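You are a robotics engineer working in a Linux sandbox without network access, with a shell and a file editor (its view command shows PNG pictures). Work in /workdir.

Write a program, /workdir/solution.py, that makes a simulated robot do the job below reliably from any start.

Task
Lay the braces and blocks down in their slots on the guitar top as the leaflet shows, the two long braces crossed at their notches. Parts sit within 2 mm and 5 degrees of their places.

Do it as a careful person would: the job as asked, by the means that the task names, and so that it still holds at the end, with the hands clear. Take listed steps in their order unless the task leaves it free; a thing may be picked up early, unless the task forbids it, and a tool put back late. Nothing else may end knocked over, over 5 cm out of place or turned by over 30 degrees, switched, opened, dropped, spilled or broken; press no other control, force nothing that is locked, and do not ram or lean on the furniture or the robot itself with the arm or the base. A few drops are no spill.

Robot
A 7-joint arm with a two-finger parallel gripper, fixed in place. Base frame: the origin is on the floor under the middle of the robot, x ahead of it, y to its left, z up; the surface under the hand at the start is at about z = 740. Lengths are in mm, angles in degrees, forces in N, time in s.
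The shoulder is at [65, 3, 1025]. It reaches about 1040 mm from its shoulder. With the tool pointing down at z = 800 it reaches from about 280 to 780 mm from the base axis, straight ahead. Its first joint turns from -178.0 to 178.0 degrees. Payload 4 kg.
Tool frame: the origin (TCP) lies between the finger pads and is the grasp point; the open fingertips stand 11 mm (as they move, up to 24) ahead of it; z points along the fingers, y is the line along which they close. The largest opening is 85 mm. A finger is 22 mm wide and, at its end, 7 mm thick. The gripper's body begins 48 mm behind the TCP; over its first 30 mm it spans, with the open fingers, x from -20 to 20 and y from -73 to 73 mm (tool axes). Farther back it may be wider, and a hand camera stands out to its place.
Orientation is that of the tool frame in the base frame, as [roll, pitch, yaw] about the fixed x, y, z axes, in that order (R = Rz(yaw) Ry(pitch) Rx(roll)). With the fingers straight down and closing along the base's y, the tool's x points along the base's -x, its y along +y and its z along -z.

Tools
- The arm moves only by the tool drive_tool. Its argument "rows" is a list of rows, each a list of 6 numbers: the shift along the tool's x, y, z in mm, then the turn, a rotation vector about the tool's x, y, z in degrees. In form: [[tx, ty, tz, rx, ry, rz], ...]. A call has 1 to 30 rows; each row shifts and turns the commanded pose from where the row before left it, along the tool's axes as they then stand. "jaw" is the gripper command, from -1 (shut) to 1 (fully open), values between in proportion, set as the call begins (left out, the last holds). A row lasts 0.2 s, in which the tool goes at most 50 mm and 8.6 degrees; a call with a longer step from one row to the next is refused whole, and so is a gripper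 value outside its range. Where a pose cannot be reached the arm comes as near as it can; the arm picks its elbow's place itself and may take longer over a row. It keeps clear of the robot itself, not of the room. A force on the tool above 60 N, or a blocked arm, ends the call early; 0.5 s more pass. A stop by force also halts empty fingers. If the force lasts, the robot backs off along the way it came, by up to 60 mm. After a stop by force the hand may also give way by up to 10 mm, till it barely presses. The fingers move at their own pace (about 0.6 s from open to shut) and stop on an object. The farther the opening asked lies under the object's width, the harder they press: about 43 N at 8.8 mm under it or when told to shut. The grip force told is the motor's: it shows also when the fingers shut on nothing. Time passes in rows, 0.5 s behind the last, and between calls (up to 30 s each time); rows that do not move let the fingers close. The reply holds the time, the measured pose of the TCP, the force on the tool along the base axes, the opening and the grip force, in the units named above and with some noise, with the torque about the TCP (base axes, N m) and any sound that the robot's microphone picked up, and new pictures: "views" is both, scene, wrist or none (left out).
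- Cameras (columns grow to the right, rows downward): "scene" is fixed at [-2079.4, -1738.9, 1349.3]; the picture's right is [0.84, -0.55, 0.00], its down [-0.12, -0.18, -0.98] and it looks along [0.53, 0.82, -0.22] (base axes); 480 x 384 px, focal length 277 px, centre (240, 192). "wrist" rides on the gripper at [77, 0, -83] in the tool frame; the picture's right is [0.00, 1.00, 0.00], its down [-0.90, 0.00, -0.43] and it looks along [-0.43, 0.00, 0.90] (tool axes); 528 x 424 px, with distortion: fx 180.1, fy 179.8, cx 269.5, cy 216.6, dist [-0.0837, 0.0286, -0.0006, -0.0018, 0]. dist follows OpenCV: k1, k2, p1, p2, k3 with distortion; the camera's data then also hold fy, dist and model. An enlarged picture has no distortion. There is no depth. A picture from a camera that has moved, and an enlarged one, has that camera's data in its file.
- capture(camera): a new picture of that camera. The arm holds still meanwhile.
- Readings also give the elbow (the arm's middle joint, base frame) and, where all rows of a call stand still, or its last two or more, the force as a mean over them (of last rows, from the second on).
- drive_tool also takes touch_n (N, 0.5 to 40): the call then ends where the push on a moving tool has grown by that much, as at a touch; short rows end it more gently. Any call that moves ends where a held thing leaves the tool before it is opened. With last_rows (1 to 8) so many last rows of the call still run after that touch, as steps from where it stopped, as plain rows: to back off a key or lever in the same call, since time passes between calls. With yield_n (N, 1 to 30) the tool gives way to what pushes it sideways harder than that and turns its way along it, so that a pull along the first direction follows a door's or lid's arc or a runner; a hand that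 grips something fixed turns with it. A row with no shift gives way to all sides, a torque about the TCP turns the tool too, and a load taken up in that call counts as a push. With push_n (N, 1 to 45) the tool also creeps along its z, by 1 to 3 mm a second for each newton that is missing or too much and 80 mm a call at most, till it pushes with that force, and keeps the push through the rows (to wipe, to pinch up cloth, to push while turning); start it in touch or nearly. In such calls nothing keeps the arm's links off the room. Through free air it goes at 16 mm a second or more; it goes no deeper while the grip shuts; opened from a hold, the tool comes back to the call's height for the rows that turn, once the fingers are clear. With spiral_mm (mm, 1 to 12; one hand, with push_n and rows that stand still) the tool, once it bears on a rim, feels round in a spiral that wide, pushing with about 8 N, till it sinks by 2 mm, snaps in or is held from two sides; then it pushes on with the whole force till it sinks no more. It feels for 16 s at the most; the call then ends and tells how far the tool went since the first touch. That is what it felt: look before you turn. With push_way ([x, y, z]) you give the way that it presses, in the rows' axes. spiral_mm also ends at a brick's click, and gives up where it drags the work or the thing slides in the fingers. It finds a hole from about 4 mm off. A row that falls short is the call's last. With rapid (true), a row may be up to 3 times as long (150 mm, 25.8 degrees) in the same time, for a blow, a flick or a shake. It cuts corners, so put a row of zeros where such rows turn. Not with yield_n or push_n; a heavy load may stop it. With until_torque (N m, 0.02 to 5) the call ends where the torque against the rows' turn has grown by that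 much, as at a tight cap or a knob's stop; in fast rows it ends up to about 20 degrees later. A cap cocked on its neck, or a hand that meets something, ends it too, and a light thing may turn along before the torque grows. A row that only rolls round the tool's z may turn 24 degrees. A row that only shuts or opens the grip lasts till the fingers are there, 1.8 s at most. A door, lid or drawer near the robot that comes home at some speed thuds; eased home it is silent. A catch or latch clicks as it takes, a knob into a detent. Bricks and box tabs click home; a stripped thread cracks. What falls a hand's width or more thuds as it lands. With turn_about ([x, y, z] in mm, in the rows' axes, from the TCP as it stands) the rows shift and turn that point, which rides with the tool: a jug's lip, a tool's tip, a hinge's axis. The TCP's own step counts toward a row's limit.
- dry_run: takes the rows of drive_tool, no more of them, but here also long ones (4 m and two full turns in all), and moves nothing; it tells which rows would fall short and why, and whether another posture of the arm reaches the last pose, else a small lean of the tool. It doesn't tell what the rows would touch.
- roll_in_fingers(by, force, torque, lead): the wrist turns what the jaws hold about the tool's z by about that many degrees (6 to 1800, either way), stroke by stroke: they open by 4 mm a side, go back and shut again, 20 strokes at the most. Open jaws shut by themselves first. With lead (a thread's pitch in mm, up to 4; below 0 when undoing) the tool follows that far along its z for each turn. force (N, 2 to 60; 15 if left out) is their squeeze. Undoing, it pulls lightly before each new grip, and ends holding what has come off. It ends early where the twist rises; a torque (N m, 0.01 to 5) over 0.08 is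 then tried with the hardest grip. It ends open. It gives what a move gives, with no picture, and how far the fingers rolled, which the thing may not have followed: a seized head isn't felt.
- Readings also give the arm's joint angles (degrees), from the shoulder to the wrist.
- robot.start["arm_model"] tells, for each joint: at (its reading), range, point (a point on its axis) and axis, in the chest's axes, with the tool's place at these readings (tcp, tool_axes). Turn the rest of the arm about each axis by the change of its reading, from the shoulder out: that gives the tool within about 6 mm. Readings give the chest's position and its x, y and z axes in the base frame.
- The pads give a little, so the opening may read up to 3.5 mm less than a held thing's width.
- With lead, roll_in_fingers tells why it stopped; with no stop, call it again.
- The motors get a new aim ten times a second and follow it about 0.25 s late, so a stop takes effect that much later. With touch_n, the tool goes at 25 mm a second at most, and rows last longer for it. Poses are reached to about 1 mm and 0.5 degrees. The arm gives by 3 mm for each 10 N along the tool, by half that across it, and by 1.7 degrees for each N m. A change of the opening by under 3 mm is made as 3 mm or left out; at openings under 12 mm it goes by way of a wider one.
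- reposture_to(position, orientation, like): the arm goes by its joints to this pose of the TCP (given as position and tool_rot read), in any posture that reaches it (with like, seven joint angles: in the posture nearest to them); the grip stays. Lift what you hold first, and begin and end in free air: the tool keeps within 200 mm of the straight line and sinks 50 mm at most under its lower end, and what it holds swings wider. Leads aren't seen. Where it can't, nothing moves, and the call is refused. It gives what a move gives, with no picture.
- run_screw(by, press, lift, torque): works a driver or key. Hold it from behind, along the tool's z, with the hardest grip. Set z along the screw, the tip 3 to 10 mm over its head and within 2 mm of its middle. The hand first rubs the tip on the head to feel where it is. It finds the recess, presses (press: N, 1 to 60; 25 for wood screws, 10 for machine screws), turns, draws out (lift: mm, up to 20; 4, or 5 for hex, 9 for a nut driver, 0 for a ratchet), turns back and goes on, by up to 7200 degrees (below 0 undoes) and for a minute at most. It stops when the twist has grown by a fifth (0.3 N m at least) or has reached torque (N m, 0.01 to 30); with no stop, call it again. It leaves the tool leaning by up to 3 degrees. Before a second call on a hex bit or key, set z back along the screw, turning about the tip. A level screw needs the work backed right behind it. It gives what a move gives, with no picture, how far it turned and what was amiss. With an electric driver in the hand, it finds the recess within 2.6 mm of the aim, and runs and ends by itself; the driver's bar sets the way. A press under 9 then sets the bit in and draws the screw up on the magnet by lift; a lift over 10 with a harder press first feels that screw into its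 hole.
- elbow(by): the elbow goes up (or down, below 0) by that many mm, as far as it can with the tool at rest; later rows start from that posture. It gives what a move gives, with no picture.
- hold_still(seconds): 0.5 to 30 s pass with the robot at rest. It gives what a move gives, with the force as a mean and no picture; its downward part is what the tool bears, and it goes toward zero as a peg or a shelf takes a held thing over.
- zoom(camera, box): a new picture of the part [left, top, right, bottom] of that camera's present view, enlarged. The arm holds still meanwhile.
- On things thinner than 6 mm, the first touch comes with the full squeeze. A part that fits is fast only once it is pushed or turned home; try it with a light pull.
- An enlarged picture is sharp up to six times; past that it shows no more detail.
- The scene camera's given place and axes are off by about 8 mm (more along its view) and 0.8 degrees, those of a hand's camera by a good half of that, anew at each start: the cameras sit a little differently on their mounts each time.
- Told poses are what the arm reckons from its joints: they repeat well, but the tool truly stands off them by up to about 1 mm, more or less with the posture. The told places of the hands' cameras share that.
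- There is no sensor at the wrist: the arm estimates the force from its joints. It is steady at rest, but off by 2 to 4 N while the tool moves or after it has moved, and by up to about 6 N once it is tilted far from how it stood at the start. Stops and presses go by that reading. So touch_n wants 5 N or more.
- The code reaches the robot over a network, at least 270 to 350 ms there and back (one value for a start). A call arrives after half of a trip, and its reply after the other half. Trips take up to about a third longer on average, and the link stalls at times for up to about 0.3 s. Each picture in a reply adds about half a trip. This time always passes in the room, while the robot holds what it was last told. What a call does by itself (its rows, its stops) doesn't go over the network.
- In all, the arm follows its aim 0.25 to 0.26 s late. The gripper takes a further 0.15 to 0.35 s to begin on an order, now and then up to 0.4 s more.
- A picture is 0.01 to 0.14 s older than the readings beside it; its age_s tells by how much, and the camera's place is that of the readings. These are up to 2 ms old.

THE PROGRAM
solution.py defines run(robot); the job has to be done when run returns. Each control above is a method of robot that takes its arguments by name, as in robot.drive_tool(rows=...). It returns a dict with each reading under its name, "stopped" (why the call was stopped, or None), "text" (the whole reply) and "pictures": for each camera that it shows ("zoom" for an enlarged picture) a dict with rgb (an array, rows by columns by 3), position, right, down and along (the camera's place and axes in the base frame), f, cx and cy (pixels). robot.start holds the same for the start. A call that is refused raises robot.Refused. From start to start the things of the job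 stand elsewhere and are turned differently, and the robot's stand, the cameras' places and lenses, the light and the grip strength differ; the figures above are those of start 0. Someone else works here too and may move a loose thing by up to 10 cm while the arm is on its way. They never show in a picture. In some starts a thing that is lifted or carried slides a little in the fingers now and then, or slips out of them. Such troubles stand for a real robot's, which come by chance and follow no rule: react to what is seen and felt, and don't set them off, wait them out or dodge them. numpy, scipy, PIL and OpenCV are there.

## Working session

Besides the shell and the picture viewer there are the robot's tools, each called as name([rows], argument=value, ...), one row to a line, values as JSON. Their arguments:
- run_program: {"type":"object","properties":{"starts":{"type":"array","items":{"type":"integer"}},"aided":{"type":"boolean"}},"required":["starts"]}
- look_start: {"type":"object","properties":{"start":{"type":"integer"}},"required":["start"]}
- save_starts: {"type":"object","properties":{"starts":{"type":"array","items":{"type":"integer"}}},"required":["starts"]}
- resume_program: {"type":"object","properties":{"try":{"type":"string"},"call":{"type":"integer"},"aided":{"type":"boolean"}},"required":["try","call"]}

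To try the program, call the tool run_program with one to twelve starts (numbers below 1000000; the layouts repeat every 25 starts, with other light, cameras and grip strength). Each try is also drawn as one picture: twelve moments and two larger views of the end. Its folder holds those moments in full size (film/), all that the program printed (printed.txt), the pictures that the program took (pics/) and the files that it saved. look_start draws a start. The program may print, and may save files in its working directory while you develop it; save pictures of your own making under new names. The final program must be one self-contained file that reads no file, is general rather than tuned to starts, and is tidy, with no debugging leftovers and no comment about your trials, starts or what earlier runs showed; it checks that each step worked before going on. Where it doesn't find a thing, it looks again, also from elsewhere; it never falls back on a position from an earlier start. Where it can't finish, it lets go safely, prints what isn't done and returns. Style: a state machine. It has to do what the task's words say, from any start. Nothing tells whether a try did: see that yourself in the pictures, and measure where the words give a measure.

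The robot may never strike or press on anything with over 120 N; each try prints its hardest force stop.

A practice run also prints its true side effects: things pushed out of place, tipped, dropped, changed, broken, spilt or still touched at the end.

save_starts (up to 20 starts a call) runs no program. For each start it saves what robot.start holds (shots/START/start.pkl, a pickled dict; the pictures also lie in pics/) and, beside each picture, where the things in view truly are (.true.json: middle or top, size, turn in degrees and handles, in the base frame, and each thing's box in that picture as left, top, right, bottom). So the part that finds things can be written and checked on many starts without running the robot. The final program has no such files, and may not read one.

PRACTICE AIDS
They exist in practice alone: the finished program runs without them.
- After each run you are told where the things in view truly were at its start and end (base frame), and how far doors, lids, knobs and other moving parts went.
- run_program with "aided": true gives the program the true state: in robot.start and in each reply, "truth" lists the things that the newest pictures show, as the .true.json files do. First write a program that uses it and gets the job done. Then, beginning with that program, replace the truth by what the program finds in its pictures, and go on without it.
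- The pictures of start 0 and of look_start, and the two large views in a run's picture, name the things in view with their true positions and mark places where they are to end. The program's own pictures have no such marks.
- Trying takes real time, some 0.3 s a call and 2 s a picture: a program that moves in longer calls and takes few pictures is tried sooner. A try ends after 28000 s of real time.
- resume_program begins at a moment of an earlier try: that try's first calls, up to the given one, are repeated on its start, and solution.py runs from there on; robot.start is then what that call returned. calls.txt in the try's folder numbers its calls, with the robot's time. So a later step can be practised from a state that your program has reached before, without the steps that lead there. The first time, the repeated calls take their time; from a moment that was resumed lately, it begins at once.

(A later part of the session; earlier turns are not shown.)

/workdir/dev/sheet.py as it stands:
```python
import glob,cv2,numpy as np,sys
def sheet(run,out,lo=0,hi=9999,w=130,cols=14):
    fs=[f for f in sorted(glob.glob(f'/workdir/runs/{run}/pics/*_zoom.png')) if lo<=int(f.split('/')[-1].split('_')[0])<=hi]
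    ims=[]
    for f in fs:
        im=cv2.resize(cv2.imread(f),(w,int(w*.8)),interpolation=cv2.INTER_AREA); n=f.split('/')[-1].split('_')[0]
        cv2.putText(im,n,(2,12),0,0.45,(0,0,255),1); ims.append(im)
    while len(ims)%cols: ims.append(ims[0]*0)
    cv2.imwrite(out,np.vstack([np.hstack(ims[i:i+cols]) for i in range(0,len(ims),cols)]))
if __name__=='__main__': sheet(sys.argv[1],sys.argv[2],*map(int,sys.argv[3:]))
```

```bash
cd /workdir/dev && cat > e086.txt <<'E'
164: 463 74 -48 443 74 -132 454 220 0 449 -61 156 471 -27 -24 349 23 -42 557 23 42 505 184 90 524 61 42 401 184 90 381 61 -42 453 244 0 453 272 0 453 -107 0 453 20 0 391 -81 -135
165: 346 379 -3 332 365 -87 235 476 45 432 274 21 422 314 -159 297 313 3 447 410 87 399 414 87 302 264 3 224 414 135 297 488 135 218 492 45 199 512 -135 467 244 45 377 335 45 405 219 0
166: 381 345 -3 367 331 -87 271 440 45 466 239 -159 458 279 -159 434 378 87 332 278 3 332 452 135 259 378 135 336 228 3 483 374 87 254 458 -135 234 478 -135 503 210 45 413 300 45 439 184 180
167: 463 24 -48 443 23 -132 452 170 0 471 -77 156 448 -111 -24 349 -26 -42 556 -26 42 505 134 90 524 11 42 382 11 -42 401 134 90 453 194 -180 453 222 -180 453 -157 1 453 -30 0 391 -132 -45
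168: 463 -26 -48 443 -26 -132 454 120 0 448 -161 -24 471 -127 156 349 -77 -42 505 84 90 524 -39 42 381 -39 -42 401 85 90 555 -77 -138 454 144 180 453 172 180 453 -207 0 453 -80 0 390 -181 -45
169: 381 415 -3 367 402 -87 271 512 45 458 349 21 466 309 21 258 450 135 332 523 134 483 445 87 333 348 3 337 299 3 433 450 87 254 529 45 234 549 -135 502 280 45 412 370 45 440 255 0
170: 563 123 -48 543 124 -132 554 270 0 549 -11 -24 571 23 156 481 111 -42 449 73 -42 623 111 42 501 234 90 605 234 90 656 73 42 553 294 0 553 322 0 553 -57 0 553 70 0 491 -32 -135
171: 513 74 -48 493 74 -132 504 220 0 498 -61 -24 521 -27 156 574 61 42 399 23 -42 451 184 90 432 61 -42 555 184 90 606 23 42 502 244 0 503 272 0 503 -107 -180 504 20 0 441 -81 -46
174: 345 380 -3 331 366 -87 236 476 45 423 314 21 431 274 21 398 414 88 297 488 135 448 410 87 224 414 135 297 313 3 302 263 3 218 493 45 199 513 -135 467 245 45 377 334 45 405 219 0
179: 563 124 -48 543 124 -132 554 270 0 571 23 -24 549 -11 156 481 111 -42 625 111 42 501 235 90 605 235 90 655 72 42 450 73 -42 553 294 180 554 322 0 554 -57 -180 554 70 0 491 -31 -45
183: 346 450 -3 332 436 -87 236 547 45 431 345 -159 422 384 21 447 481 87 297 559 135 302 334 3 297 384 3 223 485 135 398 485 87 218 563 45 198 584 45 467 316 45 377 406 45 405 290 90
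187: 311 416 -3 296 402 -87 201 512 45 387 349 -159 396 310 -159 262 523 135 188 450 135 363 449 87 261 348 3 412 445 -93 266 299 3 183 528 -135 163 548 -135 431 280 -135 342 370 45 369 255 -90
E
python3 t_end.py e086.txt; cmp /workdir/solution.py /workdir/final_v6.py && cmp /workdir/solution.py /workdir/runs/086_start187/solution.py && echo "final file = tested file"; grep -nE "log\(|[^_]open\(|pickle|\"truth\"|TODO|start [0-9]|trial" /workdir/solution.py; grep -n "print(" /workdir/solution.py; rm -rf /workdir/__pycache__
python3 sheet.py 086_start170 /tmp/b.png 44 9999 120 15; python3 sheet.py 086_start174 /tmp/c.png 44 330 120 15; python3 - <<'E'
import cv2,numpy as np,glob
cv2.imwrite('/tmp/b.png',np.vstack([cv2.imread('/tmp/b.png'),np.full((12,1800,3),255,np.uint8),cv2.imread('/tmp/c.png')]))
ims=[]
for d in sorted(glob.glob('/workdir/runs/086_start*')):
    im=cv2.imread(d+'/film.png'); im=cv2.resize(im[600:,710:1210],(450,360)); cv2.putText(im,d[-3:],(4,20),0,0.7,(0,0,255),2); ims.append(im)
cv2.imwrite('/tmp/a.png',np.vstack([np.hstack(ims[i:i+4]) for i in range(0,12,4)]))
E
```

```text
164 16 worst mm 1.0 short brace deg 0.0
165 16 worst mm 1.06 short brace deg 0.1
166 16 worst mm 1.27 tail block deg 0.0
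167 16 worst mm 1.21 short brace deg 1.0
168 16 worst mm 0.85 short brace deg 0.2
169 16 worst mm 1.06 neck block deg 0.9
170 16 worst mm 1.09 thick brace deg 0.0
171 16 worst mm 1.08 bridge plate deg 1.0
174 16 worst mm 0.98 long lower brace deg 1.0
179 16 worst mm 1.59 short brace deg 0.1
183 16 worst mm 1.31 neck block deg 0.1
187 16 worst mm 1.43 short brace deg 0.1
final file = tested file
786:def match_footprint(worth, size):
793:    def footprint(along_rows, along_cols, angle):
799:        model = footprint(steps, steps, angle).astype(np.float32)
804:    return (*best, footprint(np.arange(rows) - row, np.arange(cols) - col, angle))
1026:            score, cell, angle, under = match_footprint(worth, size[:2] / CELL)
2130:        print("All braces and blocks lie in their slots.")
2244:            print(f"The {self.part.kind} has slipped out of the fingers.")
2263:        print(f"Not finished: {reason}. Not laid:",
```

View /tmp/a.png

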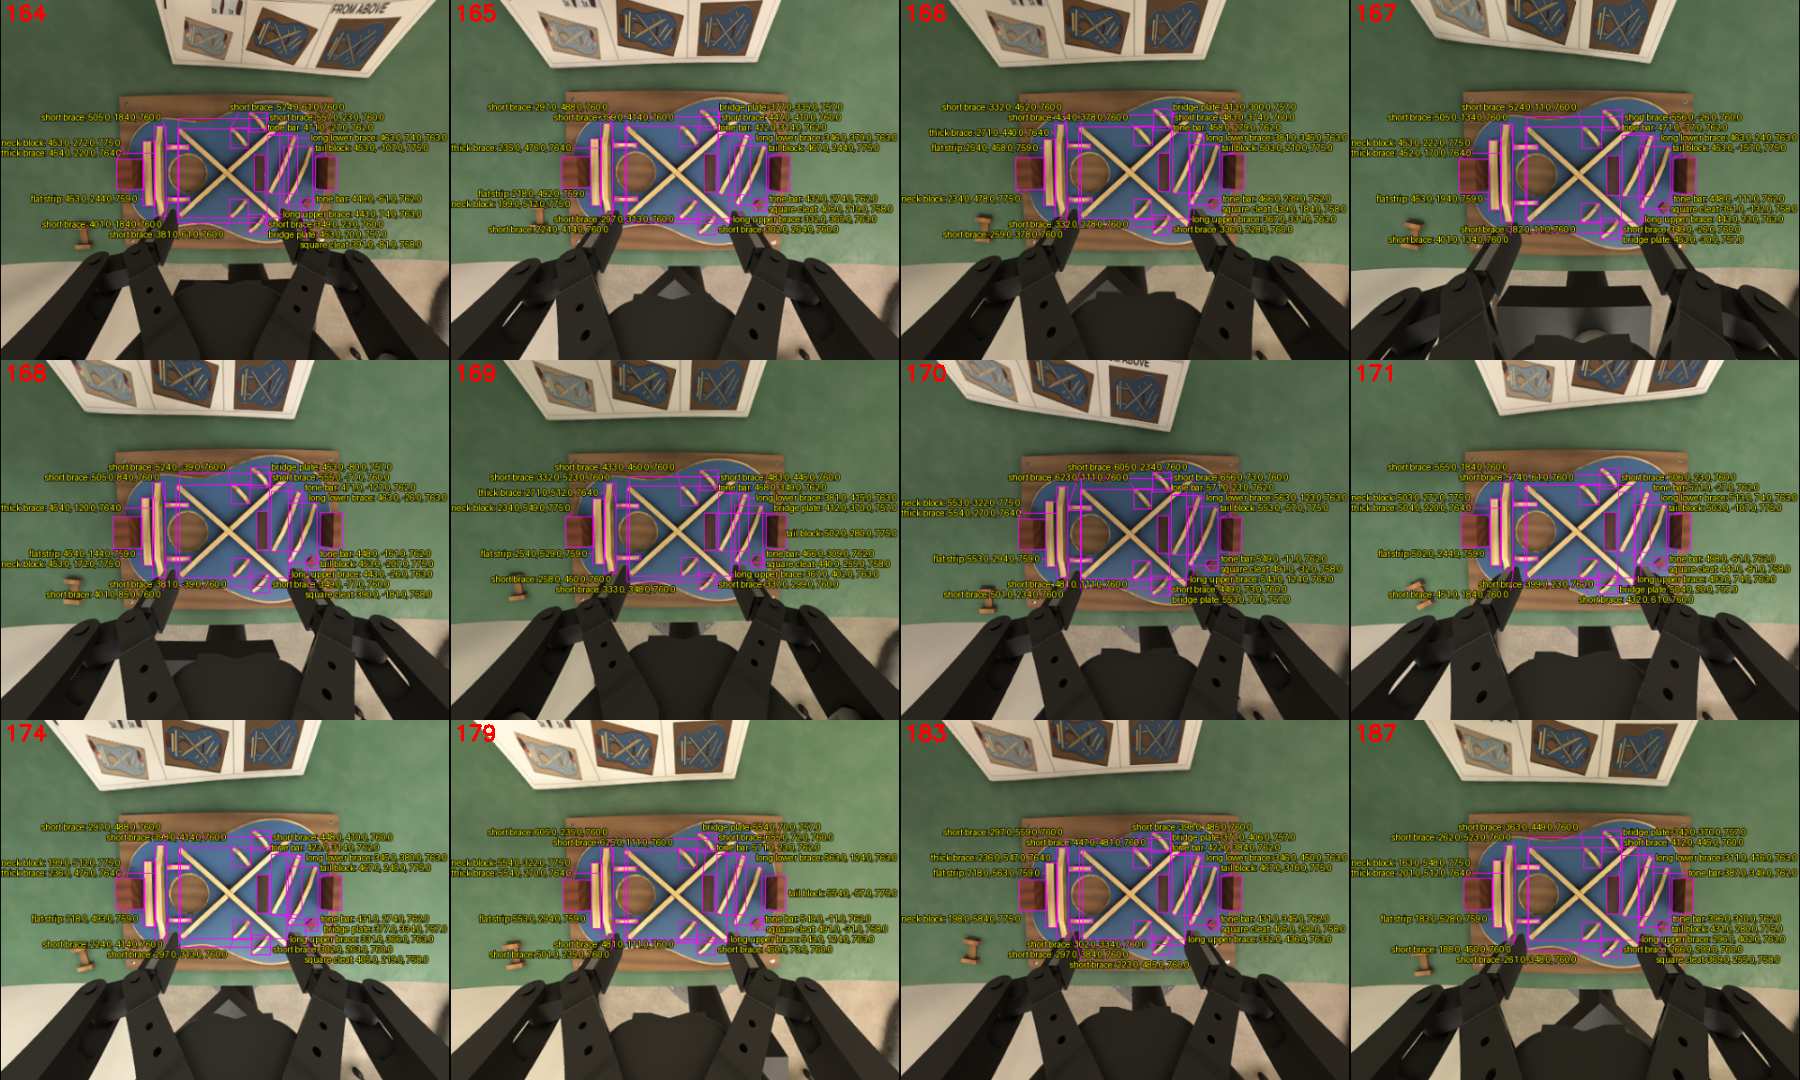

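View /tmp/b.png

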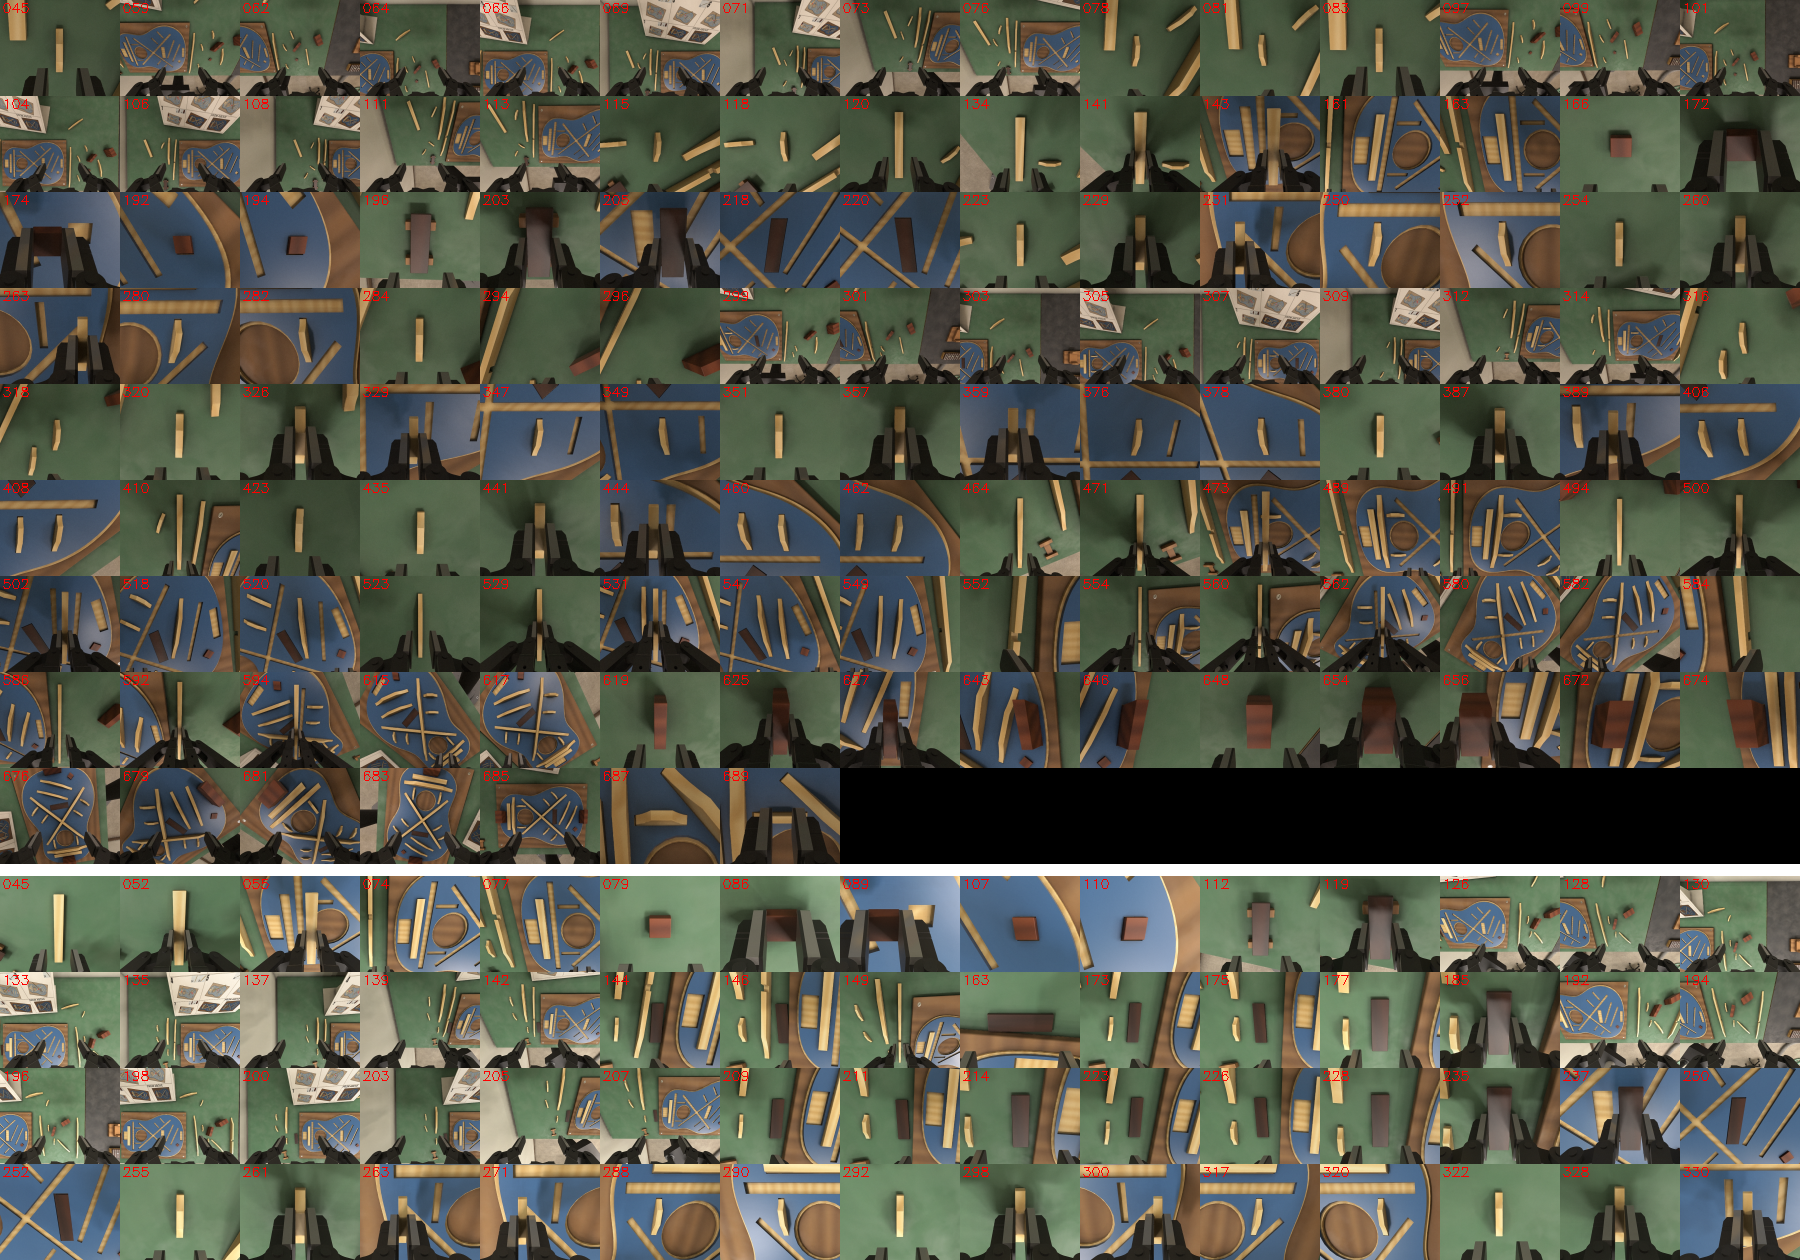

